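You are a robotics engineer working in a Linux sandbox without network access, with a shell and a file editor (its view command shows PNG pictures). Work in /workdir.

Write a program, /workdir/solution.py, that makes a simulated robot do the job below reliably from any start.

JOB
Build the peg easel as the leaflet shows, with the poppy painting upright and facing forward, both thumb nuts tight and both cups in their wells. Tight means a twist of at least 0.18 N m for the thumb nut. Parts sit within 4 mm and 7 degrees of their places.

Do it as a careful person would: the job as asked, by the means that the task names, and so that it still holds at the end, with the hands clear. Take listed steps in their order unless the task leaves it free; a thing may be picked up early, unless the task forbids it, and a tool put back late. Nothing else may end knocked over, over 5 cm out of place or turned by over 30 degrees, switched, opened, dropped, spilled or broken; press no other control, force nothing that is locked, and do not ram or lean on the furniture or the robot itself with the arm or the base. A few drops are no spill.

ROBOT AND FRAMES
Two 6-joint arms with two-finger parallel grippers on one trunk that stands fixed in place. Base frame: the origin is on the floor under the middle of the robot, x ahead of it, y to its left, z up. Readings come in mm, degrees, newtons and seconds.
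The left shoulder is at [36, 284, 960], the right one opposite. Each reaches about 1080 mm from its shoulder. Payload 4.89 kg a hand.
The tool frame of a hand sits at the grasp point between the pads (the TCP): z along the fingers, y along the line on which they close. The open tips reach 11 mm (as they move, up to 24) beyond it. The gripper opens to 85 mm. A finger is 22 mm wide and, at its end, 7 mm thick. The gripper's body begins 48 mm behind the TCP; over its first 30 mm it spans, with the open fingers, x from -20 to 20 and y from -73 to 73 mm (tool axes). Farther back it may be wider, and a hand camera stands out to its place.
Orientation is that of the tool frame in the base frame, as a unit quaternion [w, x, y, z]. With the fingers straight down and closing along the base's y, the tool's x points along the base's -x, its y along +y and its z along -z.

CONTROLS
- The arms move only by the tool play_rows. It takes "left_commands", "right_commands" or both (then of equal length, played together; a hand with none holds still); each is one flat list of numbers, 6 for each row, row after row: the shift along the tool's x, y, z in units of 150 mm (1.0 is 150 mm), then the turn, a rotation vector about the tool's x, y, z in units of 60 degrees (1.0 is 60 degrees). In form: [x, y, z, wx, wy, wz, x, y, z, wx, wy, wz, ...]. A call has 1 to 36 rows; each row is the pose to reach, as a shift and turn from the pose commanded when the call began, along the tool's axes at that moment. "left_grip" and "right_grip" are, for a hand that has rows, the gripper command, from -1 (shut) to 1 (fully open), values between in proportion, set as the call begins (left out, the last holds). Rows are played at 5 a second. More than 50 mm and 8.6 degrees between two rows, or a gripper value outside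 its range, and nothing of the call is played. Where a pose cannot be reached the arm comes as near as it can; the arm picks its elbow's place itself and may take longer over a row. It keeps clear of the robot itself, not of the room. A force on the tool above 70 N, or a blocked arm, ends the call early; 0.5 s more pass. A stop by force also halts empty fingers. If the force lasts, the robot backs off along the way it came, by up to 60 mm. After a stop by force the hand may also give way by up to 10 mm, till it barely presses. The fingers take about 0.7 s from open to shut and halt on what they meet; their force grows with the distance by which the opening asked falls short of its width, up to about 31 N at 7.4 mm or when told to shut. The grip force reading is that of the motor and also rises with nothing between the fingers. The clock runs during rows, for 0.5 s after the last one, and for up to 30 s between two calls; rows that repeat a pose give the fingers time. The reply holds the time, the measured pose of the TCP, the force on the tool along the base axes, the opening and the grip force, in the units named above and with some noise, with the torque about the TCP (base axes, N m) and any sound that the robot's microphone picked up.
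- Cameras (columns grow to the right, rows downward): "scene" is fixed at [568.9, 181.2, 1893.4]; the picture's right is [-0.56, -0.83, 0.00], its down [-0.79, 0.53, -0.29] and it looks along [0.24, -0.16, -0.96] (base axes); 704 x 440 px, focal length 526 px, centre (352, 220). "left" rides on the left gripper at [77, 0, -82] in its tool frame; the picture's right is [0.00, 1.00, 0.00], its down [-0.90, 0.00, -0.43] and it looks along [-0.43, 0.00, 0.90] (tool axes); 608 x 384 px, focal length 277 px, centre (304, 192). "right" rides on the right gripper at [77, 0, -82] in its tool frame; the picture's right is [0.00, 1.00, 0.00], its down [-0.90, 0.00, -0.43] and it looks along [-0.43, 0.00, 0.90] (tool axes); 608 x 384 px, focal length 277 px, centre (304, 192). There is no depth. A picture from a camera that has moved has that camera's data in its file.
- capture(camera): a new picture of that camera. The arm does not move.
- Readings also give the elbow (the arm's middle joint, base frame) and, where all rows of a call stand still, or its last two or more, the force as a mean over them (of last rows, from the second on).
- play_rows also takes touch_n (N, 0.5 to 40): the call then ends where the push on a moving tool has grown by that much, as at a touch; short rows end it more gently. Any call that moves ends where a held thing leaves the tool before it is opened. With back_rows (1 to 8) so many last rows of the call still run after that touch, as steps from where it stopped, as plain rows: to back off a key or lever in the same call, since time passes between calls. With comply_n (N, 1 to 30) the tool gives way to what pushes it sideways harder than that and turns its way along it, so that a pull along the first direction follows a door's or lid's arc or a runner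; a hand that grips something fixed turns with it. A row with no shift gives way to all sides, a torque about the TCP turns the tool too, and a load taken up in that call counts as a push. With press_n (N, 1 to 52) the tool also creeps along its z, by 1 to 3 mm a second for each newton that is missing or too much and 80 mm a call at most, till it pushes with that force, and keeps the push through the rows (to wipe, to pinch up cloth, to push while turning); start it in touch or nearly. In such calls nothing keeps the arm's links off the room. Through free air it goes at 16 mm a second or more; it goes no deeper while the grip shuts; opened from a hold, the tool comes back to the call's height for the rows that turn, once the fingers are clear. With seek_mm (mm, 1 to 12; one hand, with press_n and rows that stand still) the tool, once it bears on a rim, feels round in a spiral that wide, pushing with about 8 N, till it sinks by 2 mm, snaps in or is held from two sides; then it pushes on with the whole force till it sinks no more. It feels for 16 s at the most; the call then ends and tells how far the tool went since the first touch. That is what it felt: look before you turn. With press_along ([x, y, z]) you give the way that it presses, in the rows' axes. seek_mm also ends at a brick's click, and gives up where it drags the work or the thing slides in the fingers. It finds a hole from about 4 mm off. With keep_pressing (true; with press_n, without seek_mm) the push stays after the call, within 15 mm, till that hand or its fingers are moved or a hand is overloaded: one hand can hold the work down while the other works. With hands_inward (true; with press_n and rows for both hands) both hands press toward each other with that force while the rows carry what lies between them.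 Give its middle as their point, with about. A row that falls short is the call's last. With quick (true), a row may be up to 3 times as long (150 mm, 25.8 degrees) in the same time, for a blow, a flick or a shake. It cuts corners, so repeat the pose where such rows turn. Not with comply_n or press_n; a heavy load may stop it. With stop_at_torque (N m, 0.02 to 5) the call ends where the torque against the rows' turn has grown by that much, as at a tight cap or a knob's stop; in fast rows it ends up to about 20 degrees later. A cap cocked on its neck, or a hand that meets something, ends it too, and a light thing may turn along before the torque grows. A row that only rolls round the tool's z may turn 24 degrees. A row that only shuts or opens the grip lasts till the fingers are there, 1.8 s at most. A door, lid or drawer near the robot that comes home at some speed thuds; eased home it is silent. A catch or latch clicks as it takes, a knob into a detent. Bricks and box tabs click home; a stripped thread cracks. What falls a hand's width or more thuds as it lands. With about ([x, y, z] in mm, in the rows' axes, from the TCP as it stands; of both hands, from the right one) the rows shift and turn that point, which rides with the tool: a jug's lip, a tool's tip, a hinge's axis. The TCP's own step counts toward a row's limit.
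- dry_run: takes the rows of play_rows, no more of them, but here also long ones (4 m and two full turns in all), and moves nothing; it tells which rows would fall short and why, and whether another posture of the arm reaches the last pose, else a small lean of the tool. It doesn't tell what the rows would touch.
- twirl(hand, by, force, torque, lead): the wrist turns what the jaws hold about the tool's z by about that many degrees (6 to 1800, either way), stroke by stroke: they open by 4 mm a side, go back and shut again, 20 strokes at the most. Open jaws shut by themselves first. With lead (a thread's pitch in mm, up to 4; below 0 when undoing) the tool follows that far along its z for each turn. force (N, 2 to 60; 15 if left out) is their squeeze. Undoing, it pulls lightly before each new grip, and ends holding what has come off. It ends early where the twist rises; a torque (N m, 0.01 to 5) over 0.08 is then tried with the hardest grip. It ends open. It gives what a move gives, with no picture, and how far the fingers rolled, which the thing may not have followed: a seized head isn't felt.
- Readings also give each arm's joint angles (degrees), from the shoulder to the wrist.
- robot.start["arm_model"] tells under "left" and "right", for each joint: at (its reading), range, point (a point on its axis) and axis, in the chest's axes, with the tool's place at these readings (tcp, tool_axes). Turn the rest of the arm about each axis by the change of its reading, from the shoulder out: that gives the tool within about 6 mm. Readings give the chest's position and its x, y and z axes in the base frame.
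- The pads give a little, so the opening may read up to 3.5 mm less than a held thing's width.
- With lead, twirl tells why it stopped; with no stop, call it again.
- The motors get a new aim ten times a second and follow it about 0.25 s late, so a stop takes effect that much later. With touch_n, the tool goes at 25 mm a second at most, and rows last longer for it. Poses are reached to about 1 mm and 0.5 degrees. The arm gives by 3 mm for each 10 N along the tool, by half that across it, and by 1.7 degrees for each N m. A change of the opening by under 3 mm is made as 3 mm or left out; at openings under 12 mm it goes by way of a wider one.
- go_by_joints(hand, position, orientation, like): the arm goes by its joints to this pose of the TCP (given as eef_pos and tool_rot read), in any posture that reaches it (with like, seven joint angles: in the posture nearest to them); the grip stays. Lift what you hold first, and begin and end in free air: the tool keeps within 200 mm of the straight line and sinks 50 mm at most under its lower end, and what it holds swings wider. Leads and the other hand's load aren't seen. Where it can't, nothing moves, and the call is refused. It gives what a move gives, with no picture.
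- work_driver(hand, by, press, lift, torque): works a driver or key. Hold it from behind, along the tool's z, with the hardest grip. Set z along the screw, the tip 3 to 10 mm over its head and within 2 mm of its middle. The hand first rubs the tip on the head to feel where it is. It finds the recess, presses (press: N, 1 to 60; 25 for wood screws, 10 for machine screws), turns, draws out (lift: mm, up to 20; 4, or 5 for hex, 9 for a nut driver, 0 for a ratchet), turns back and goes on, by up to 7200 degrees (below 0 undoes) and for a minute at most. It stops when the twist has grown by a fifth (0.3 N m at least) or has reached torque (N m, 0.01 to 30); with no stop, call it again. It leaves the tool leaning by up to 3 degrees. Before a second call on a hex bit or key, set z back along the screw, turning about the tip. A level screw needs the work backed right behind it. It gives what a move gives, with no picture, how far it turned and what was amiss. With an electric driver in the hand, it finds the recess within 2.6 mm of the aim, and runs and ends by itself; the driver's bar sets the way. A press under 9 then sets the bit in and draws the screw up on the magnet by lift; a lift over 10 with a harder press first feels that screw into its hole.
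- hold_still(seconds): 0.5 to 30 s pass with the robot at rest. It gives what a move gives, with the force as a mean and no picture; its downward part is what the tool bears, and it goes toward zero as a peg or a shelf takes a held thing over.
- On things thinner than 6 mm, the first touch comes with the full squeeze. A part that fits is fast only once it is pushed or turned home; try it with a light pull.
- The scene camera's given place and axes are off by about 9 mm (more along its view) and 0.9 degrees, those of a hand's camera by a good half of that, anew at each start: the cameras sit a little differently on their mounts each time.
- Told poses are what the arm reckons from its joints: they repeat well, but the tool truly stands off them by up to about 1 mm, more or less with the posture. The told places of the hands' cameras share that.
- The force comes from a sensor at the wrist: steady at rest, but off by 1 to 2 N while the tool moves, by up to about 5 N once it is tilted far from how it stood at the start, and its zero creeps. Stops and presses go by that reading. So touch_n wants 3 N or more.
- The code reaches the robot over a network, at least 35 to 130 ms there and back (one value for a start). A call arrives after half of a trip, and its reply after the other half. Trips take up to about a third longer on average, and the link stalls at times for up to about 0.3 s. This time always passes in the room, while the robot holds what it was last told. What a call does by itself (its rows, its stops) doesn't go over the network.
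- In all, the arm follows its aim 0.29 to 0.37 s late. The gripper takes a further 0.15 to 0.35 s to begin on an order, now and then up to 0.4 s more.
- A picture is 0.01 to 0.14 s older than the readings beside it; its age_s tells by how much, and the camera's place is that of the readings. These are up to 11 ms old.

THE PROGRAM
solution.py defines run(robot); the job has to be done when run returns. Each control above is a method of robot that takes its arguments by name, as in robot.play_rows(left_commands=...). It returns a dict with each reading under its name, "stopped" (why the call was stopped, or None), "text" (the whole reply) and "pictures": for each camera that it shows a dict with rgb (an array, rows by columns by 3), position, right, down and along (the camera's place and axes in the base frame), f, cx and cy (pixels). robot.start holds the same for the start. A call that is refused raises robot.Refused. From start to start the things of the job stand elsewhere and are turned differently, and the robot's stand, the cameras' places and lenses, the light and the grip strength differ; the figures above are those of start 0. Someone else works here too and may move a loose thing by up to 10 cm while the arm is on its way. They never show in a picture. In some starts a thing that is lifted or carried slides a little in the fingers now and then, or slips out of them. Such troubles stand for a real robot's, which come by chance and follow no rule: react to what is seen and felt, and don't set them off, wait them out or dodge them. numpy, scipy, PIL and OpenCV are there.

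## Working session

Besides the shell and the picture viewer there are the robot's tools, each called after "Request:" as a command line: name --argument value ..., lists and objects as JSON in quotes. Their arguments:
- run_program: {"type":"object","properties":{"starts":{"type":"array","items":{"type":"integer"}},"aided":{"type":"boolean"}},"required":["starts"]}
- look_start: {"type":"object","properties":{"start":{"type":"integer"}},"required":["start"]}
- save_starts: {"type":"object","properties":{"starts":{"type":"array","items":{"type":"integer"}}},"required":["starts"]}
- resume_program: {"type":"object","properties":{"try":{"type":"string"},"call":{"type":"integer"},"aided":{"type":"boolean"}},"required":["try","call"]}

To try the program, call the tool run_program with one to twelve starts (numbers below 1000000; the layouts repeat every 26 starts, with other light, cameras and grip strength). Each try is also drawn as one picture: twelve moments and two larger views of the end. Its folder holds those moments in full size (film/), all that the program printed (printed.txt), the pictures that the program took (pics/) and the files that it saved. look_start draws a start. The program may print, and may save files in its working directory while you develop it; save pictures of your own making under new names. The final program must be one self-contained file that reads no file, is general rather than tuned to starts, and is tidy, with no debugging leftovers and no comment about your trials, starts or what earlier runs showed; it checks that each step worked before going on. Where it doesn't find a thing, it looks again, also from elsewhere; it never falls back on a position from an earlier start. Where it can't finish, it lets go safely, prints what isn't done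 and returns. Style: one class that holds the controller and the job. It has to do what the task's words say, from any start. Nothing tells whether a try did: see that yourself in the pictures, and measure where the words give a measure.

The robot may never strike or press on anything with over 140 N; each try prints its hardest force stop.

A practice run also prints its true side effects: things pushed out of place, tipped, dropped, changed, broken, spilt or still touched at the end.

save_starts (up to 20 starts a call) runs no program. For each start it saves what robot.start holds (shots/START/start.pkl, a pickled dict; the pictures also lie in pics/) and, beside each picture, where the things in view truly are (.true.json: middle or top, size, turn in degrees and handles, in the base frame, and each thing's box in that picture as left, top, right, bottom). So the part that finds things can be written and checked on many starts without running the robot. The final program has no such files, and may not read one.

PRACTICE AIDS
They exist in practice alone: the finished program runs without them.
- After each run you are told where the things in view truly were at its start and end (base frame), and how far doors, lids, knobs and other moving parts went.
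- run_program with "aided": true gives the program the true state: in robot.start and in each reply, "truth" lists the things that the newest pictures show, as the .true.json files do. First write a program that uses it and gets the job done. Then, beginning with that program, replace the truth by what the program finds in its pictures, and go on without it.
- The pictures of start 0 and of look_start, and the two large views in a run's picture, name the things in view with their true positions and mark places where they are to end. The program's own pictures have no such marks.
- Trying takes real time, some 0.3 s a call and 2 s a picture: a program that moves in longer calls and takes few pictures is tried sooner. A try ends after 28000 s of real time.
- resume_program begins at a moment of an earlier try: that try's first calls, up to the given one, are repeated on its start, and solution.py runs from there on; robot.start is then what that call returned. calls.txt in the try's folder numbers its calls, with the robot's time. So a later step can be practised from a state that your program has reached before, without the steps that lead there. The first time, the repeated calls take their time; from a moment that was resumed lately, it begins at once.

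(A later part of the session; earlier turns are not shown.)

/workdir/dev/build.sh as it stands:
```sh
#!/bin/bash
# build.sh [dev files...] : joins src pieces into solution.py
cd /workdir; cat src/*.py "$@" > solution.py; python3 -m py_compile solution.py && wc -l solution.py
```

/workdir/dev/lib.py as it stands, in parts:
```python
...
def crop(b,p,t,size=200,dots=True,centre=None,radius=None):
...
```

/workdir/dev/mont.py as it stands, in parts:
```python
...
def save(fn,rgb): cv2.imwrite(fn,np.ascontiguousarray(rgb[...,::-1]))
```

```bash
cd /workdir; cp tmp/clean_087.py solution.py; r=$(ls -d runs/089*); cut -c1-200 $r/log.txt | grep -v "fit base" | tail -70
```

```text
[122] === install upright t 276.2 real 0
[128] inspect left upright [928.69  47.3  754.75] yaw -87.5 tilt 90.0 like 0.86 2
[128] grasp left upright cost 6.2 open 34 tip [ 0.   5.5 80. ] z [0. 1. 0.] x [-0. -0.  1.] 
[131]   last look upright [0.97 0.96 0.9 ] points 103
[133]     l  {'touch_n': 6} pos [872.5  44.5 771. ] F [ 0.1 -0.3 -0.4] T [0.06 0.02 0.01] gap 34.4  
[134]     l  {'left_grip': -1.0} pos [873.4  44.5 771.2] F [-0.5 -0.3  0.2] T [ 0.07 -0.14  0.02] gap 19.9  
[136]   grip like 0.96 change [-0.59 -0.52 -0.14  0.09 -0.14  0.29]
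[137] SETBACK in travel : no clear way for the left hand
[137] PRINT Setback: no clear way for the left hand.
[143] inspect right base [ 827.62 -153.82  769.03] yaw -90.0 tilt 0.2 like 0.95 2
[143] === install upright t 317.5 real 43
[146] SETBACK in travel : no clear way for the left hand
[146] PRINT Setback: no clear way for the left hand.
[146] SETBACK in travel : no clear way for the left hand
[146] PRINT Setback: no clear way for the left hand.
[147]     l  {'touch_n': 5} pos [873.3  44.4 909.8] F [ 0.5 -0.6 -2.1] T [0.07 0.09 0.  ] gap 19.9  
[151] inspect right base [ 827.66 -153.89  769.15] yaw -90.0 tilt 0.0 like 0.95 2
[151] === install upright t 337.1 real 67
[154]   grip like 0.94 change [-0.17 -0.04  0.39  0.14 -0.01 -0.09]
[157]   grip2 like 0.89 change [ 0.05 -0.01  0.06  0.2  -0.11 -0.  ]
[164]   grip2 like 0.86 change [ 0.91  0.05 -0.94  0.    0.2   0.05]
[180]   aligned [-0.88 -0.19 -0.76  0.07  0.26 -0.04]
[181]     l  {'touch_n': 5} pos [842.1 -93.3 875. ] F [-0.1 -1.4  1.1] T [0.06 0.25 0.21] gap 19.9 stopped in row 7 (left hand): TOUCH 
[181]   left 34.3
[183]   grip2 like 0.87 change [ 0.4  -0.03 -0.38  0.15 -0.02  0.01]
[184]     l  {'press_n': 8, 'press_along': [-1.0, -0.0, -0.01]} pos [841.1 -93.1 869.8] F [ 0.  -1.4  2. ] T [0.07 0.38 0.21] gap 19.9  
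[186]   grip2 like 0.87 change [-0.03  0.    0.04  0.15  0.   -0.02]
[186]   entered True 28.7
[187]     l  {'touch_n': 6} pos [835.  -92.9 841.8] F [ 0.9 -1.5  3.3] T [0.04 0.1  0.31] gap 19.9 stopped in row 11 (left hand): TOUCH 
[187]   left -0.4
[196] EXAMINED upright like 0.88 height 0.3 miss [0.7] lean 0.2 HOME
[196] PRINT FIRST PHASE: upright mounted
[203] inspect left peg [920.99 219.32 753.21] yaw -43.0 tilt 90.4 like 0.85 3
[203] grasp left peg cost 6.8 open 30 tip [0.31 0.   3.5 ] z [-0.82  0.   -0.57] x [-0.57  0.    0.82] 
[207]   last look peg [0.79 0.82 0.81 0.81] points 51
[209]     l  {'touch_n': 6} pos [899.1 223.5 773.7] F [-1.  -1.2  0.9] T [ 0.13 -0.03  0.12] gap 30.0  
[210]     l  {'left_grip': -1.0} pos [899.  223.5 773.7] F [-1.  -1.3  1.1] T [ 0.14 -0.02  0.13] gap 16.1  
[212]   grip like 0.67 change [-0.22 -0.48 -0.15  0.22 -0.67 -0.14]
[212] PRINT Cannot go on: forced.
[213]     l  {'touch_n': 5} pos [900.  223.6 910.8] F [-0.1 -1.   0.5] T [0.14 0.06 0.06] gap 16.1  
[215] SETBACK in travel : no clear way for the left hand
[215] PRINT Cannot go on: no clear way for the left hand.
[216]     l  {'touch_n': 4} pos [899.8 223.8 773.5] F [-0.6 -1.5  1.6] T [0.17 0.   0.11] gap 16.1 stopped in row 29 (left hand): TOUCH 
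[219] PRINT Not done: peg, peg, ledge, painting, holder, rail, nut, nut, cup, cup
[219] END t 476.1 real 222 pics 32
[219] OWN base [ 829.01 -152.21] -89.9 fast [False, False]
[219] PRINT held {'left': None, 'right': None} [array([ 499.3,  468.7, 1040.5]), array([ 499.7, -469.2, 1039.9])]
```

```bash
cd /workdir; dev/build.sh; cmp solution.py tmp/clean_088.py && echo clean
```

```text
2601 solution.py
clean
```

Request:
run_program --starts '[5047,5048,5049,5050,5051,5052,5053,5054,5055,5056]'

```text
start 5047: the program ran to its end; ended at 1795 s after 882 calls; force stops 0; side effects: none; picture: runs/090_start5047/film.png
truly, at the start (base frame, mm): easel base middle [856.0, -35.0, 770.0], turned -98.0 degrees; easel upright middle [814.0, 203.0, 754.0], turned -90.0 degrees; easel peg middle [763.0, 372.0, 754.0], turned 10.0 degrees; dipper cup middle [690.0, 263.0, 761.0], turned 8.0 degrees; easel upright middle [814.0, 147.0, 754.0], turned -90.0 degrees; easel peg middle [749.0, 292.0, 754.0], turned -66.0 degrees; dipper cup middle [678.0, -322.0, 761.0], turned 93.0 degrees; canvas ledge middle [810.0, -216.0, 760.0], turned 0.0 degrees; poppy field painting middle [810.0, -400.0, 811.0], turned 180.0 degrees; top canvas holder middle [855.0, -306.0, 757.0], turned 0.0 degrees; head rail middle [867.0, 270.0, 754.0], turned 13.0 degrees; thumb nut middle [831.0, 372.0, 753.0], turned 113.0 degrees; thumb nut middle [717.0, 353.0, 753.0], turned 19.0 degrees; upright parts board middle [811.0, 243.0, 758.0], turned -90.0 degrees; ledge parts board middle [810.0, -305.0, 753.0], turned -90.0 degrees
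truly, at the end (base frame, mm): easel base middle [758.0, -10.0, 770.0], turned 87.0 degrees; easel upright middle [727.0, 52.0, 892.0], turned 86.0 degrees; dipper cup middle [839.0, 30.0, 775.0], turned -101.0 degrees; easel upright middle [720.0, -68.0, 892.0], turned 86.0 degrees; dipper cup middle [834.0, -59.0, 775.0], turned 28.0 degrees; canvas ledge middle [746.0, -9.0, 838.0], turned 87.0 degrees; poppy field painting middle [737.0, -9.0, 908.0], turned 87.0 degrees; top canvas holder middle [718.0, -8.0, 973.0], turned 87.0 degrees; head rail middle [699.0, -7.0, 1002.0], turned -93.0 degrees; thumb nut middle [701.0, 53.0, 1017.0], turned 53.0 degrees; thumb nut middle [694.0, -67.0, 1017.0], turned -100.0 degrees
The easel is built.

start 5048: the program ran to its end; ended at 2127 s after 1032 calls; force stops 0; side effects: none; picture: runs/090_start5048/film.png
truly, at the start (base frame, mm): easel base middle [913.0, 15.0, 770.0], turned -89.0 degrees; easel upright middle [871.0, 252.0, 754.0], turned -84.0 degrees; easel peg middle [741.0, 453.0, 748.0], turned 112.0 degrees; dipper cup middle [702.0, 326.0, 759.0], turned -77.0 degrees; easel upright middle [878.0, 196.0, 754.0], turned -84.0 degrees; easel peg middle [769.0, 326.0, 754.0], turned 6.0 degrees; dipper cup middle [698.0, -335.0, 758.0], turned -55.0 degrees; canvas ledge middle [860.0, -166.0, 760.0], turned 0.0 degrees; poppy field painting middle [860.0, -350.0, 811.0], turned -180.0 degrees; top canvas holder middle [905.0, -256.0, 757.0], turned 0.0 degrees; head rail middle [919.0, 325.0, 754.0], turned 179.0 degrees; thumb nut middle [840.0, 411.0, 753.0], turned -64.0 degrees; thumb nut middle [722.0, 374.0, 753.0], turned 92.0 degrees; ledge parts board middle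 [860.0, -255.0, 753.0], turned -90.0 degrees; upright parts board middle [864.0, 292.0, 758.0], turned -84.0 degrees
truly, at the end (base frame, mm): easel base middle [792.0, 23.0, 770.0], turned 94.0 degrees; easel upright middle [752.0, 81.0, 892.0], turned 94.0 degrees; easel peg middle [781.0, -38.0, 815.0], turned 124.0 degrees; dipper cup middle [702.0, 326.0, 759.0], turned -77.0 degrees; easel upright middle [760.0, -39.0, 892.0], turned 94.0 degrees; easel peg middle [773.0, 82.0, 815.0], turned 96.0 degrees; dipper cup middle [698.0, -335.0, 758.0], turned -56.0 degrees; canvas ledge middle [884.0, 225.0, 756.0], turned 1.0 degrees; poppy field painting middle [861.0, -351.0, 811.0], turned -180.0 degrees; top canvas holder middle [906.0, -259.0, 757.0], turned 1.0 degrees; head rail middle [919.0, 325.0, 754.0], turned 179.0 degrees; thumb nut middle [840.0, 411.0, 753.0], turned -64.0 degrees; thumb nut middle [722.0, 374.0, 753.0], turned 92.0 degrees
Setback: the ledge is caught at one end.
Setback: the ledge sits badly in the fingers.
Setback: the ledge cannot be found.
Setback: the ledge does not go in.
Setback: the ledge cannot be found.
Setback: the ledge cannot be found.
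Setback: the ledge cannot be found.
Setback: the ledge is caught at one end.
Cannot go on: too many setbacks.
Not done: ledge, painting, holder, rail, nut, nut, cup, cup

start 5049: the program ran to its end; ended at 1763 s after 867 calls; force stops 0; side effects: none; picture: runs/090_start5049/film.png
truly, at the start (base frame, mm): easel base middle [845.0, -72.0, 770.0], turned -92.0 degrees; easel upright middle [813.0, 155.0, 754.0], turned -90.0 degrees; easel peg middle [886.0, 337.0, 762.0], turned -130.0 degrees; dipper cup middle [736.0, 234.0, 761.0], turned 75.0 degrees; easel upright middle [813.0, 99.0, 754.0], turned -90.0 degrees; easel peg middle [658.0, 239.0, 749.0], turned -51.0 degrees; dipper cup middle [672.0, -380.0, 761.0], turned 176.0 degrees; canvas ledge middle [834.0, -258.0, 760.0], turned 6.0 degrees; poppy field painting middle [805.0, -443.0, 811.0], turned 177.0 degrees; top canvas holder middle [812.0, -365.0, 757.0], turned 14.0 degrees; head rail middle [850.0, 215.0, 754.0], turned 0.0 degrees; thumb nut middle [764.0, 343.0, 747.0], turned 46.0 degrees; thumb nut middle [694.0, 314.0, 753.0], turned 165.0 degrees; ledge parts board middle [810.0, -348.0, 753.0], turned -93.0 degrees; upright parts board middle [810.0, 195.0, 758.0], turned -90.0 degrees
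truly, at the end (base frame, mm): easel base middle [757.0, -61.0, 770.0], turned 81.0 degrees; easel upright middle [732.0, 3.0, 892.0], turned 80.0 degrees; dipper cup middle [842.0, -29.0, 775.0], turned -39.0 degrees; easel upright middle [713.0, -115.0, 892.0], turned 80.0 degrees; dipper cup middle [828.0, -119.0, 775.0], turned 109.0 degrees; canvas ledge middle [744.0, -59.0, 838.0], turned 81.0 degrees; poppy field painting middle [737.0, -57.0, 908.0], turned 80.0 degrees; top canvas holder middle [717.0, -55.0, 973.0], turned 81.0 degrees; head rail middle [698.0, -52.0, 1002.0], turned -99.0 degrees; thumb nut middle [707.0, 7.0, 1017.0], turned 26.0 degrees; thumb nut middle [687.0, -111.0, 1017.0], turned 51.0 degrees; ledge parts board middle [810.0, -348.0, 753.0], turned -93.0 degrees
The easel is built.

start 5050: the program ran to its end; ended at 2012 s after 1001 calls; force stops 0; side effects: none; picture: runs/090_start5050/film.png
truly, at the start (base frame, mm): easel base middle [866.0, -31.0, 770.0], turned 86.0 degrees; easel upright middle [813.0, 205.0, 754.0], turned -90.0 degrees; easel peg middle [659.0, 354.0, 749.0], turned -79.0 degrees; dipper cup middle [648.0, 286.0, 758.0], turned 81.0 degrees; easel upright middle [813.0, 149.0, 754.0], turned -90.0 degrees; easel peg middle [890.0, 393.0, 762.0], turned 146.0 degrees; dipper cup middle [709.0, -340.0, 761.0], turned 134.0 degrees; canvas ledge middle [810.0, -216.0, 760.0], turned 0.0 degrees; poppy field painting middle [810.0, -400.0, 811.0], turned 180.0 degrees; top canvas holder middle [855.0, -306.0, 757.0], turned 0.0 degrees; head rail middle [850.0, 265.0, 754.0], turned 0.0 degrees; thumb nut middle [803.0, 390.0, 753.0], turned 1.0 degrees; thumb nut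 middle [790.0, 313.0, 753.0], turned -125.0 degrees; upright parts board middle [810.0, 245.0, 758.0], turned -90.0 degrees; ledge parts board middle [810.0, -305.0, 753.0], turned -90.0 degrees
truly, at the end (base frame, mm): easel base middle [758.0, -5.0, 770.0], turned 87.0 degrees; easel upright middle [725.0, 57.0, 892.0], turned 87.0 degrees; dipper cup middle [838.0, 36.0, 775.0], turned 151.0 degrees; easel upright middle [720.0, -63.0, 892.0], turned 87.0 degrees; dipper cup middle [834.0, -53.0, 775.0], turned 86.0 degrees; canvas ledge middle [745.0, -4.0, 838.0], turned 87.0 degrees; poppy field painting middle [736.0, -3.0, 908.0], turned 87.0 degrees; top canvas holder middle [717.0, -2.0, 973.0], turned 88.0 degrees; head rail middle [698.0, -1.0, 1002.0], turned -93.0 degrees; thumb nut middle [699.0, 58.0, 1017.0], turned -132.0 degrees; thumb nut middle [694.0, -62.0, 1017.0], turned 132.0 degrees
The easel is built.

start 5051: the program ran to its end; ended at 1983 s after 939 calls; force stops 0; side effects: none; picture: runs/090_start5051/film.png
truly, at the start (base frame, mm): easel base middle [861.0, 71.0, 770.0], turned -95.0 degrees; easel upright middle [863.0, 305.0, 754.0], turned -90.0 degrees; easel peg middle [737.0, 428.0, 754.0], turned -151.0 degrees; dipper cup middle [766.0, 382.0, 761.0], turned 77.0 degrees; easel upright middle [863.0, 249.0, 754.0], turned -90.0 degrees; easel peg middle [940.0, 481.0, 762.0], turned 79.0 degrees; dipper cup middle [794.0, -187.0, 761.0], turned -126.0 degrees; canvas ledge middle [868.0, -109.0, 760.0], turned 0.0 degrees; poppy field painting middle [866.0, -293.0, 811.0], turned 180.0 degrees; top canvas holder middle [912.0, -199.0, 757.0], turned 0.0 degrees; head rail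 middle [900.0, 365.0, 754.0], turned 0.0 degrees; thumb nut middle [735.0, 480.0, 751.0], turned 173.0 degrees; thumb nut middle [841.0, 412.0, 753.0], turned -47.0 degrees; upright parts board middle [860.0, 345.0, 758.0], turned -90.0 degrees
truly, at the end (base frame, mm): easel base middle [798.0, 90.0, 770.0], turned 97.0 degrees; easel upright middle [756.0, 145.0, 892.0], turned 96.0 degrees; dipper cup middle [881.0, 55.0, 775.0], turned 68.0 degrees; easel upright middle [770.0, 26.0, 892.0], turned 96.0 degrees; dipper cup middle [870.0, 144.0, 775.0], turned 105.0 degrees; canvas ledge middle [785.0, 88.0, 838.0], turned 97.0 degrees; poppy field painting middle [776.0, 88.0, 908.0], turned 97.0 degrees; top canvas holder middle [757.0, 85.0, 973.0], turned 97.0 degrees; head rail middle [739.0, 82.0, 1002.0], turned -83.0 degrees; thumb nut middle [730.0, 142.0, 1017.0], turned -16.0 degrees; thumb nut middle [744.0, 23.0, 1017.0], turned -162.0 degrees
Setback: the rail has left the fingers.
The easel is built.

start 5052: the program ran to its end; ended at 1992 s after 972 calls; force stops 0; side effects: none; picture: runs/090_start5052/film.png
truly, at the start (base frame, mm): easel base middle [819.0, -130.0, 770.0], turned -90.0 degrees; easel upright middle [816.0, 106.0, 754.0], turned -84.0 degrees; easel peg middle [853.0, 240.0, 772.0], turned -84.0 degrees; dipper cup middle [702.0, 160.0, 761.0], turned -84.0 degrees; easel upright middle [821.0, 50.0, 754.0], turned -84.0 degrees; easel peg middle [802.0, 224.0, 754.0], turned -97.0 degrees; dipper cup middle [657.0, -403.0, 761.0], turned -136.0 degrees; canvas ledge middle [786.0, -305.0, 760.0], turned 3.0 degrees; poppy field painting middle [797.0, -489.0, 811.0], turned -177.0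 degrees; top canvas holder middle [836.0, -392.0, 757.0], turned 3.0 degrees; head rail middle [847.0, 169.0, 754.0], turned 6.0 degrees; thumb nut middle [813.0, 282.0, 751.0], turned 143.0 degrees; thumb nut middle [754.0, 266.0, 753.0], turned 178.0 degrees; ledge parts board middle [791.0, -394.0, 753.0], turned -87.0 degrees; upright parts board middle [809.0, 146.0, 758.0], turned -84.0 degrees
truly, at the end (base frame, mm): easel base middle [757.0, -130.0, 770.0], turned 76.0 degrees; easel upright middle [709.0, -179.0, 892.0], turned 75.0 degrees; dipper cup middle [844.0, -105.0, 775.0], turned 94.0 degrees; easel upright middle [738.0, -63.0, 892.0], turned 75.0 degrees; dipper cup middle [822.0, -192.0, 775.0], turned 166.0 degrees; canvas ledge middle [745.0, -127.0, 838.0], turned 76.0 degrees; poppy field painting middle [736.0, -124.0, 908.0], turned 76.0 degrees; top canvas holder middle [717.0, -120.0, 973.0], turned 76.0 degrees; head rail middle [699.0, -116.0, 1002.0], turned -104.0 degrees; thumb nut middle [712.0, -57.0, 1017.0], turned -86.0 degrees; thumb nut middle [683.0, -173.0, 1017.0], turned 61.0 degrees; ledge parts board middle [791.0, -394.0, 753.0], turned -87.0 degrees
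The easel is built.

start 5053: the program ran to its end; ended at 1998 s after 960 calls; force stops 0; side effects: none; picture: runs/090_start5053/film.png
truly, at the start (base frame, mm): easel base middle [847.0, -71.0, 770.0], turned -91.0 degrees; easel upright middle [813.0, 155.0, 754.0], turned -90.0 degrees; easel peg middle [896.0, 334.0, 762.0], turned -146.0 degrees; dipper cup middle [705.0, 220.0, 761.0], turned -90.0 degrees; easel upright middle [813.0, 99.0, 754.0], turned -90.0 degrees; easel peg middle [893.0, 247.0, 754.0], turned -87.0 degrees; dipper cup middle [683.0, -320.0, 761.0], turned 179.0 degrees; canvas ledge middle [792.0, -252.0, 760.0], turned -1.0 degrees; poppy field painting middle [790.0, -436.0, 811.0], turned 179.0 degrees; top canvas holder middle [836.0, -342.0, 757.0], turned -1.0 degrees; head rail middle [650.0, 272.0, 752.0], turned 82.0 degrees; thumb nut middle [823.0, 253.0, 753.0], turned -112.0 degrees; thumb nut middle [843.0, 341.0, 747.0], turned -82.0 degrees; ledge parts board middle [791.0, -341.0, 753.0], turned -91.0 degrees; upright parts board middle [810.0, 195.0, 758.0], turned -90.0 degrees
truly, at the end (base frame, mm): easel base middle [759.0, -59.0, 770.0], turned 83.0 degrees; easel upright middle [732.0, 5.0, 892.0], turned 82.0 degrees; dipper cup middle [843.0, -25.0, 775.0], turned 157.0 degrees; easel upright middle [717.0, -114.0, 892.0], turned 81.0 degrees; dipper cup middle [831.0, -114.0, 775.0], turned 112.0 degrees; canvas ledge middle [747.0, -57.0, 838.0], turned 83.0 degrees; poppy field painting middle [738.0, -56.0, 908.0], turned 83.0 degrees; top canvas holder middle [719.0, -54.0, 973.0], turned 83.0 degrees; head rail middle [700.0, -52.0, 1002.0], turned -97.0 degrees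; thumb nut middle [691.0, -111.0, 1017.0], turned 112.0 degrees; thumb nut middle [707.0, 8.0, 1017.0], turned 83.0 degrees; ledge parts board middle [791.0, -341.0, 753.0], turned -91.0 degrees
The easel is built.

start 5054: the program ran to its end; ended at 1805 s after 861 calls; force stops 0; side effects: none; picture: runs/090_start5054/film.png
truly, at the start (base frame, mm): easel base middle [876.0, -24.0, 770.0], turned -4.0 degrees; easel upright middle [863.0, 205.0, 754.0], turned -90.0 degrees; easel peg middle [824.0, 331.0, 754.0], turned -88.0 degrees; dipper cup middle [713.0, 259.0, 761.0], turned -78.0 degrees; easel upright middle [863.0, 149.0, 754.0], turned -90.0 degrees; easel peg middle [883.0, 391.0, 762.0], turned 128.0 degrees; dipper cup middle [721.0, -272.0, 761.0], turned 81.0 degrees; canvas ledge middle [859.0, -198.0, 760.0], turned 2.0 degrees; poppy field painting middle [864.0, -382.0, 811.0], turned -178.0 degrees; top canvas holder middle [906.0, -287.0, 757.0], turned 2.0 degrees; head rail middle [900.0, 265.0, 754.0], turned 0.0 degrees; thumb nut middle [968.0, 384.0, 747.0], turned -79.0 degrees; thumb nut middle [760.0, 382.0, 750.0], turned 139.0 degrees; ledge parts board middle [861.0, -287.0, 753.0], turned -88.0 degrees
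truly, at the end (base frame, mm): easel base middle [800.0, -7.0, 770.0], turned 88.0 degrees; easel upright middle [767.0, 54.0, 892.0], turned 87.0 degrees; dipper cup middle [880.0, 35.0, 775.0], turned 173.0 degrees; easel upright middle [762.0, -66.0, 892.0], turned 87.0 degrees; dipper cup middle [876.0, -57.0, 775.0], turned -161.0 degrees; canvas ledge middle [786.0, -7.0, 838.0], turned 88.0 degrees; poppy field painting middle [777.0, -7.0, 908.0], turned 88.0 degrees; top canvas holder middle [758.0, -6.0, 973.0], turned 87.0 degrees; head rail middle [739.0, -5.0, 1002.0], turned -92.0 degrees; thumb nut middle [740.0, 55.0, 1017.0], turned 0.0 degrees; thumb nut middle [735.0, -64.0, 1017.0], turned -60.0 degrees
The easel is built.

start 5055: the program ran to its end; ended at 2164 s after 1044 calls; force stops 0; side effects: none; picture: runs/090_start5055/film.png
truly, at the start (base frame, mm): easel base middle [832.0, -27.0, 770.0], turned -90.0 degrees; easel upright middle [813.0, 205.0, 754.0], turned -90.0 degrees; easel peg middle [870.0, 305.0, 754.0], turned -79.0 degrees; dipper cup middle [690.0, 269.0, 761.0], turned -143.0 degrees; easel upright middle [813.0, 149.0, 754.0], turned -90.0 degrees; easel peg middle [845.0, 368.0, 754.0], turned -111.0 degrees; dipper cup middle [692.0, -294.0, 761.0], turned 56.0 degrees; canvas ledge middle [781.0, -213.0, 760.0], turned 6.0 degrees; poppy field painting middle [800.0, -396.0, 811.0], turned -174.0 degrees; top canvas holder middle [835.0, -298.0, 757.0], turned 6.0 degrees; head rail middle [850.0, 265.0, 754.0], turned 0.0 degrees; thumb nut middle [702.0, 327.0, 753.0], turned -106.0 degrees; thumb nut middle [915.0, 383.0, 750.0], turned -51.0 degrees; upright parts board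 middle [810.0, 245.0, 758.0], turned -90.0 degrees; ledge parts board middle [790.0, -301.0, 753.0], turned -84.0 degrees
truly, at the end (base frame, mm): easel base middle [756.0, -5.0, 770.0], turned 86.0 degrees; easel upright middle [724.0, 57.0, 892.0], turned 86.0 degrees; dipper cup middle [838.0, 35.0, 775.0], turned -90.0 degrees; easel upright middle [717.0, -62.0, 892.0], turned 86.0 degrees; dipper cup middle [832.0, -55.0, 775.0], turned -8.0 degrees; canvas ledge middle [743.0, -5.0, 838.0], turned 86.0 degrees; poppy field painting middle [734.0, -4.0, 908.0], turned 87.0 degrees; top canvas holder middle [714.0, -2.0, 973.0], turned 87.0 degrees; head rail middle [695.0, -2.0, 1002.0], turned -93.0 degrees; thumb nut middle [690.0, -61.0, 1017.0], turned 96.0 degrees; thumb nut middle [697.0, 58.0, 1017.0], turned 107.0 degrees; ledge parts board middle [790.0, -301.0, 753.0], turned -84.0 degrees
Setback: the ledge has left the fingers.
The easel is built.

start 5056: the program ran to its end; ended at 2302 s after 1053 calls; force stops 0; side effects: none; picture: runs/090_start5056/film.png
truly, at the start (base frame, mm): easel base middle [876.0, -131.0, 770.0], turned 9.0 degrees; easel upright middle [926.0, 102.0, 754.0], turned -87.0 degrees; easel peg middle [920.0, 219.0, 754.0], turned -106.0 degrees; dipper cup middle [815.0, 162.0, 761.0], turned -87.0 degrees; easel upright middle [929.0, 46.0, 754.0], turned -87.0 degrees; easel peg middle [780.0, 203.0, 754.0], turned 103.0 degrees; dipper cup middle [784.0, -401.0, 761.0], turned 95.0 degrees; canvas ledge middle [920.0, -313.0, 760.0], turned 1.0 degrees; poppy field painting middle [924.0, -497.0, 811.0], turned -179.0 degrees; top canvas holder middle [920.0, -397.0,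 757.0], turned -1.0 degrees; head rail middle [960.0, 164.0, 754.0], turned 3.0 degrees; thumb nut middle [797.0, 261.0, 753.0], turned 3.0 degrees; thumb nut middle [927.0, 279.0, 750.0], turned 69.0 degrees; ledge parts board middle [922.0, -402.0, 753.0], turned -89.0 degrees
truly, at the end (base frame, mm): easel base middle [827.0, -123.0, 770.0], turned 76.0 degrees; easel upright middle [807.0, -56.0, 892.0], turned 75.0 degrees; dipper cup middle [913.0, -98.0, 775.0], turned 13.0 degrees; easel upright middle [778.0, -172.0, 892.0], turned 75.0 degrees; dipper cup middle [892.0, -186.0, 775.0], turned -145.0 degrees; canvas ledge middle [814.0, -119.0, 838.0], turned 76.0 degrees; poppy field painting middle [805.0, -117.0, 908.0], turned 76.0 degrees; top canvas holder middle [786.0, -113.0, 973.0], turned 76.0 degrees; head rail middle [768.0, -107.0, 1002.0], turned -104.0 degrees; thumb nut middle [752.0, -165.0, 1017.0], turned 67.0 degrees; thumb nut middle [781.0, -49.0, 1017.0], turned 167.0 degrees
Setback: the nut has left the fingers.
Setback: the left arm was stopped: stopped in row 6 (left hand): the held thing left the tool; the commanded pose is now the measured one.
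The easel is built.
```

```bash
cd /workdir; python - <<'E'
import re
s=open('tmp/judge2.py').read()
D='''D={
5047:"758 -10 770 87|u 727 52 892|c 839 30 775|u 720 -68 892|c 834 -59 775|l 746 -9 838|p 737 -9 908|h 718 -8 973|r 699 -7 1002|n 701 53 1017|n 694 -67 1017",
5049:"757 -61 770 81|u 732 3 892|c 842 -29 775|u 713 -115 892|c 828 -119 775|l 744 -59 838|p 737 -57 908|h 717 -55 973|r 698 -52 1002|n 707 7 1017|n 687 -111 1017",
5050:"758 -5 770 87|u 725 57 892|c 838 36 775|u 720 -63 892|c 834 -53 775|l 745 -4 838|p 736 -3 908|h 717 -2 973|r 698 -1 1002|n 699 58 1017|n 694 -62 1017",
5051:"798 90 770 97|u 756 145 892|c 881 55 775|u 770 26 892|c 870 144 775|l 785 88 838|p 776 88 908|h 757 85 973|r 739 82 1002|n 730 142 1017|n 744 23 1017",
5052:"757 -130 770 76|u 709 -179 892|c 844 -105 775|u 738 -63 892|c 822 -192 775|l 745 -127 838|p 736 -124 908|h 717 -120 973|r 699 -116 1002|n 712 -57 1017|n 683 -173 1017",
5053:"759 -59 770 83|u 732 5 892|c 843 -25 775|u 717 -114 892|c 831 -114 775|l 747 -57 838|p 738 -56 908|h 719 -54 973|r 700 -52 1002|n 691 -111 1017|n 707 8 1017",
5054:"800 -7 770 88|u 767 54 892|c 880 35 775|u 762 -66 892|c 876 -57 775|l 786 -7 838|p 777 -7 908|h 758 -6 973|r 739 -5 1002|n 740 55 1017|n 735 -64 1017",
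5055:"756 -5 770 86|u 724 57 892|c 838 35 775|u 717 -62 892|c 832 -55 775|l 743 -5 838|p 734 -4 908|h 714 -2 973|r 695 -2 1002|n 690 -61 1017|n 697 58 1017",
5056:"827 -123 770 76|u 807 -56 892|c 913 -98 775|u 778 -172 892|c 892 -186 775|l 814 -119 838|p 805 -117 908|h 786 -113 973|r 768 -107 1002|n 752 -165 1017|n 781 -49 1017"}
M=dict'''
open('tmp/judge3.py','w').write(re.sub(r'D=\{.*?\}\nM=dict',lambda m:D,s,flags=re.S))
from PIL import Image
import glob
fs=sorted(glob.glob('runs/090_start*/film.png')); W=Image.new('RGB',(1920,1200))
for k,f in enumerate([f for f in fs if '5048' not in f]): W.paste(Image.open(f).crop((0,600,640,1000)),(640*(k%3),400*(k//3)))
W.save('tmp/ends.png')
E
python tmp/judge3.py; cmp solution.py tmp/clean_088.py && cmp solution.py runs/090_start5047/solution.py && echo final-is-tested
```

```text
5047 u1.0 c0.9 u0.3 c0.1 l0.7 p0.7 h1.3 r0.5 n1.6 n0.9
5049 u0.9 c0.5 u0.3 c1.4 l0.7 p1.4 h1.0 r1.1 n1.9 n0.6
5050 u1.0 c0.8 u0.3 c1.0 l0.7 p1.2 h0.9 r1.7 n0.5 n0.9
5051 u0.4 c0.4 u0.5 c0.5 l0.8 p1.2 h0.4 r1.2 n0.6 n0.1
5052 u1.0 c0.3 u0.7 c0.7 l0.4 p1.0 h0.4 r1.1 n0.5 n0.5
5053 u0.7 c1.3 u0.4 c0.9 l0.8 p0.7 h1.0 r0.9 n0.6 n2.0
5054 u0.3 c0.2 u0.8 c2.5 l1.5 p1.9 h0.9 r2.4 n0.4 n1.4
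5055 u1.1 c0.8 u0.5 c0.9 l1.1 p1.0 h0.9 r2.7 n0.5 n1.9
5056 u0.5 c1.1 u0.8 c0.4 l1.3 p1.6 h1.0 r2.8 n1.4 n1.0
final-is-tested
```

View /workdir/runs/090_start5048/film.png

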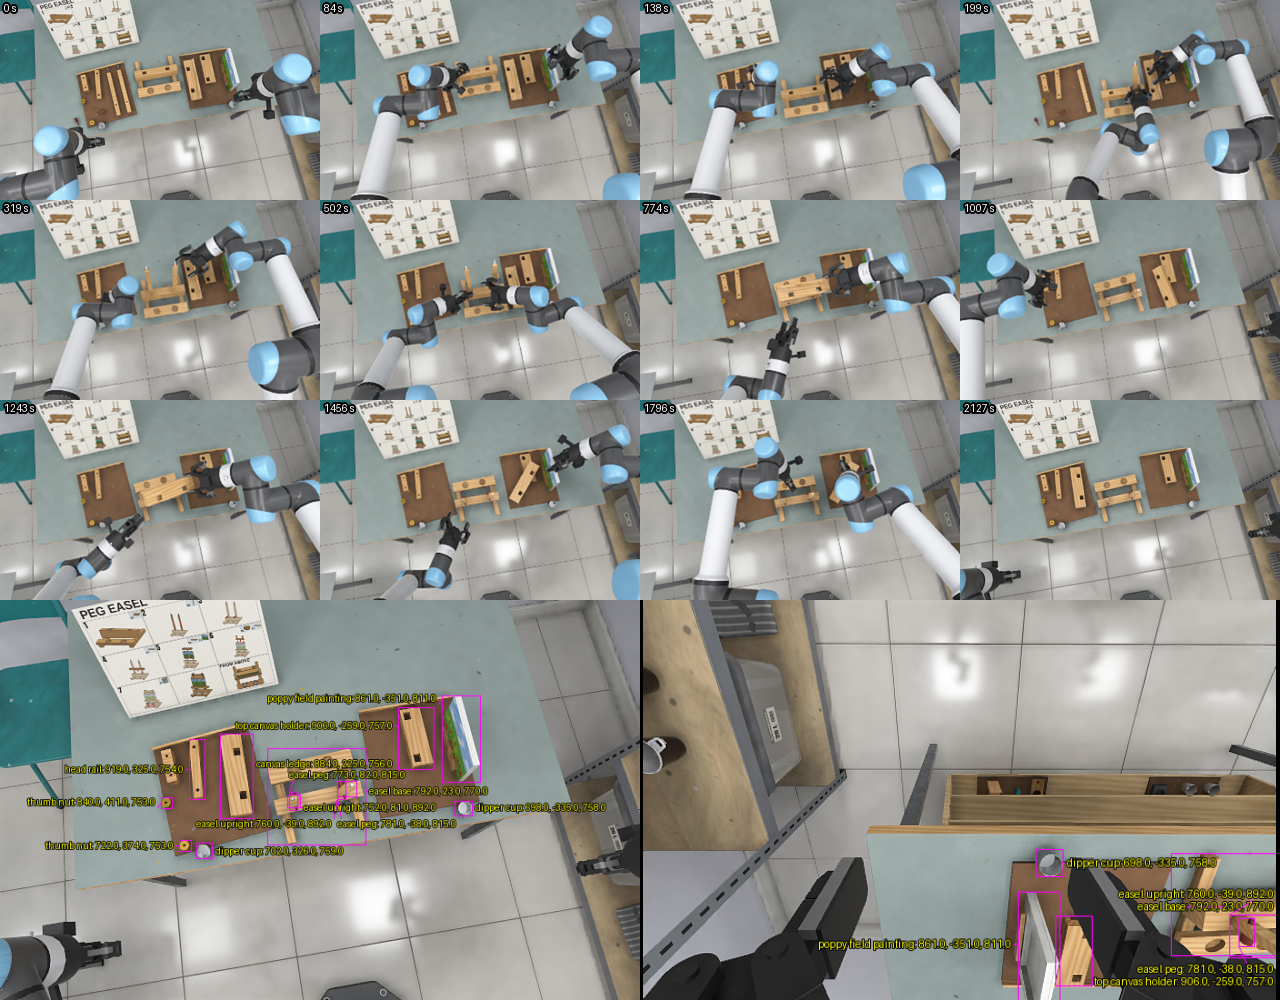

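View /workdir/tmp/ends.png

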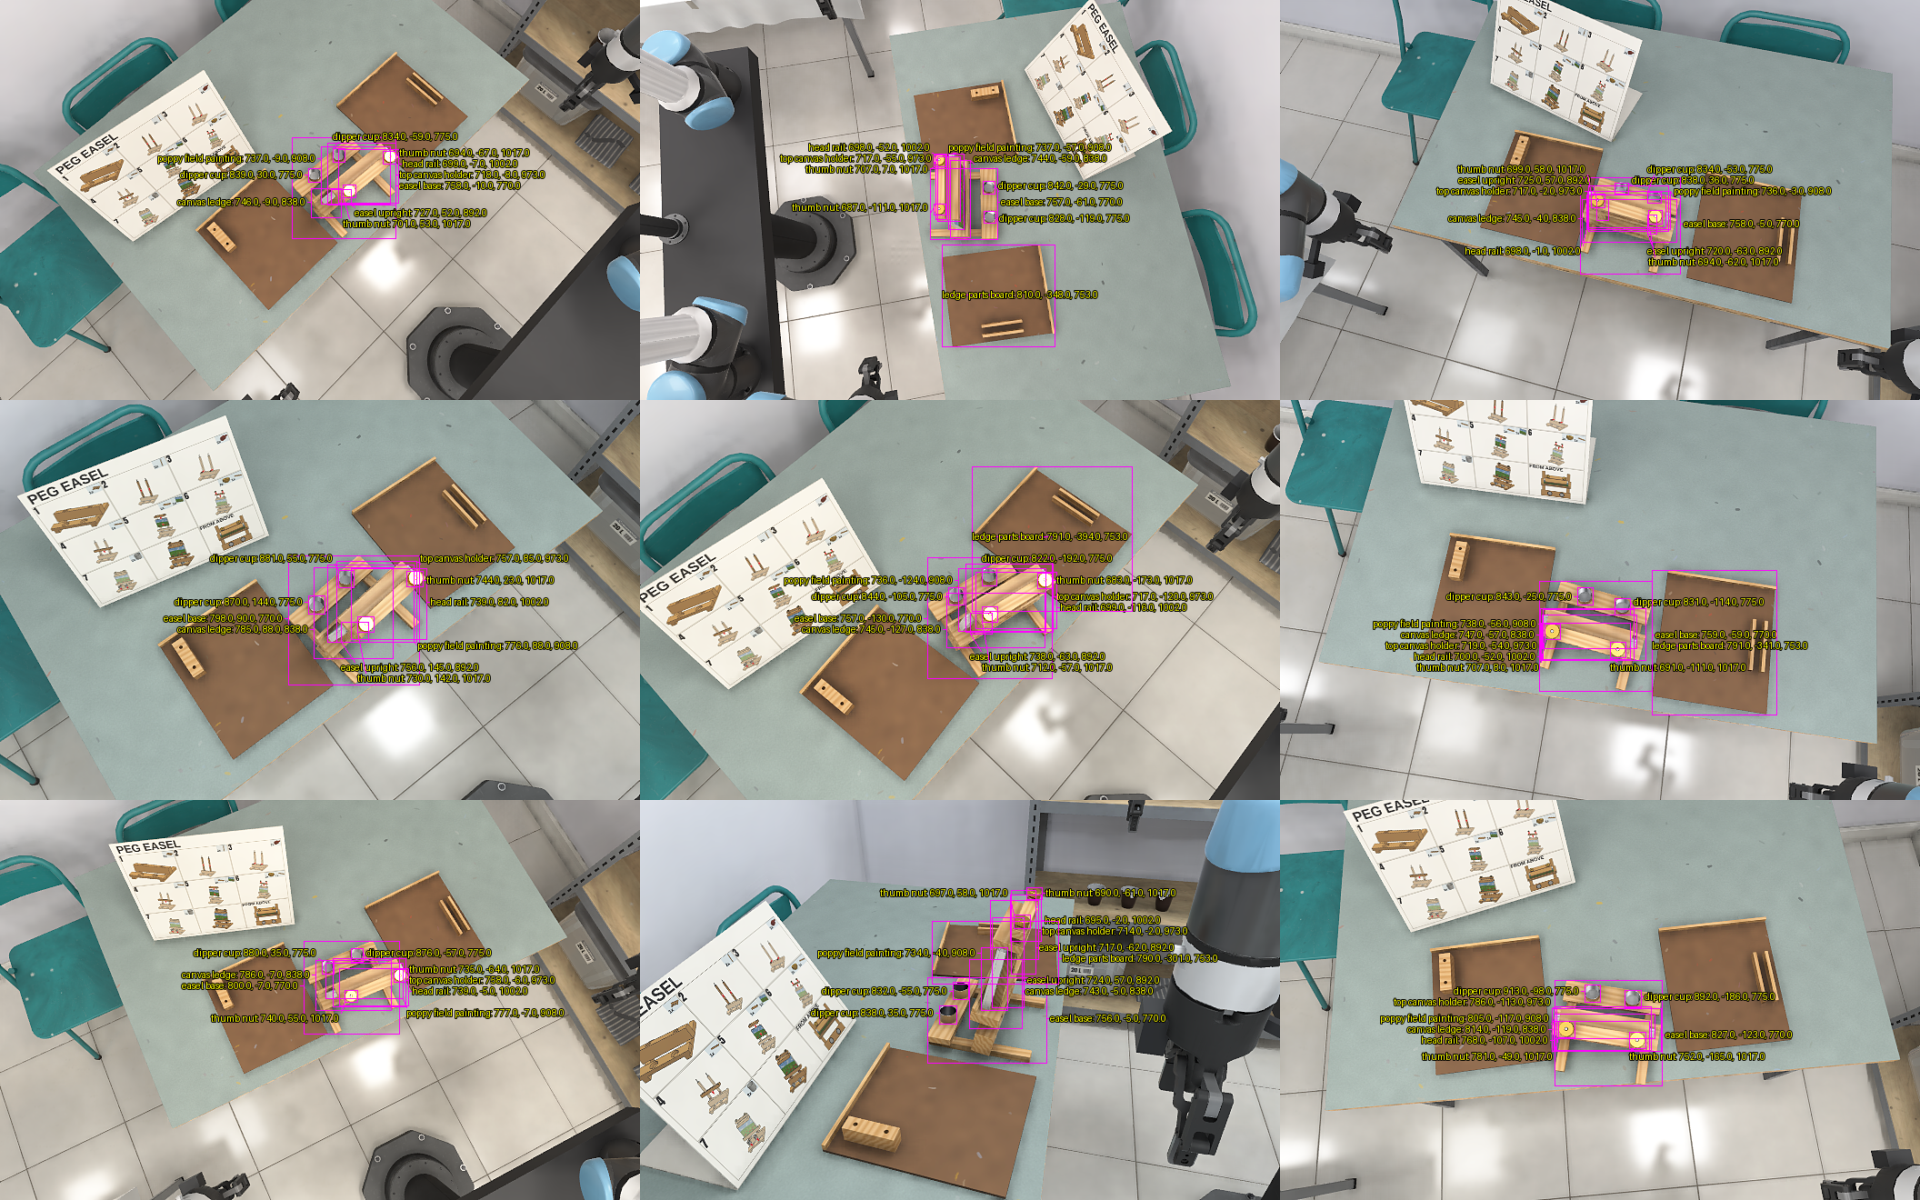

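```bash
cd /workdir && cmp solution.py tmp/clean_088.py && echo identical; wc -l solution.py; python3 -m py_compile solution.py && echo compiles; ls -t | head -20
```

```text
identical
2601 solution.py
compiles
__pycache__
tmp
runs
solution.py
dev
src
shots
pics
start0
```

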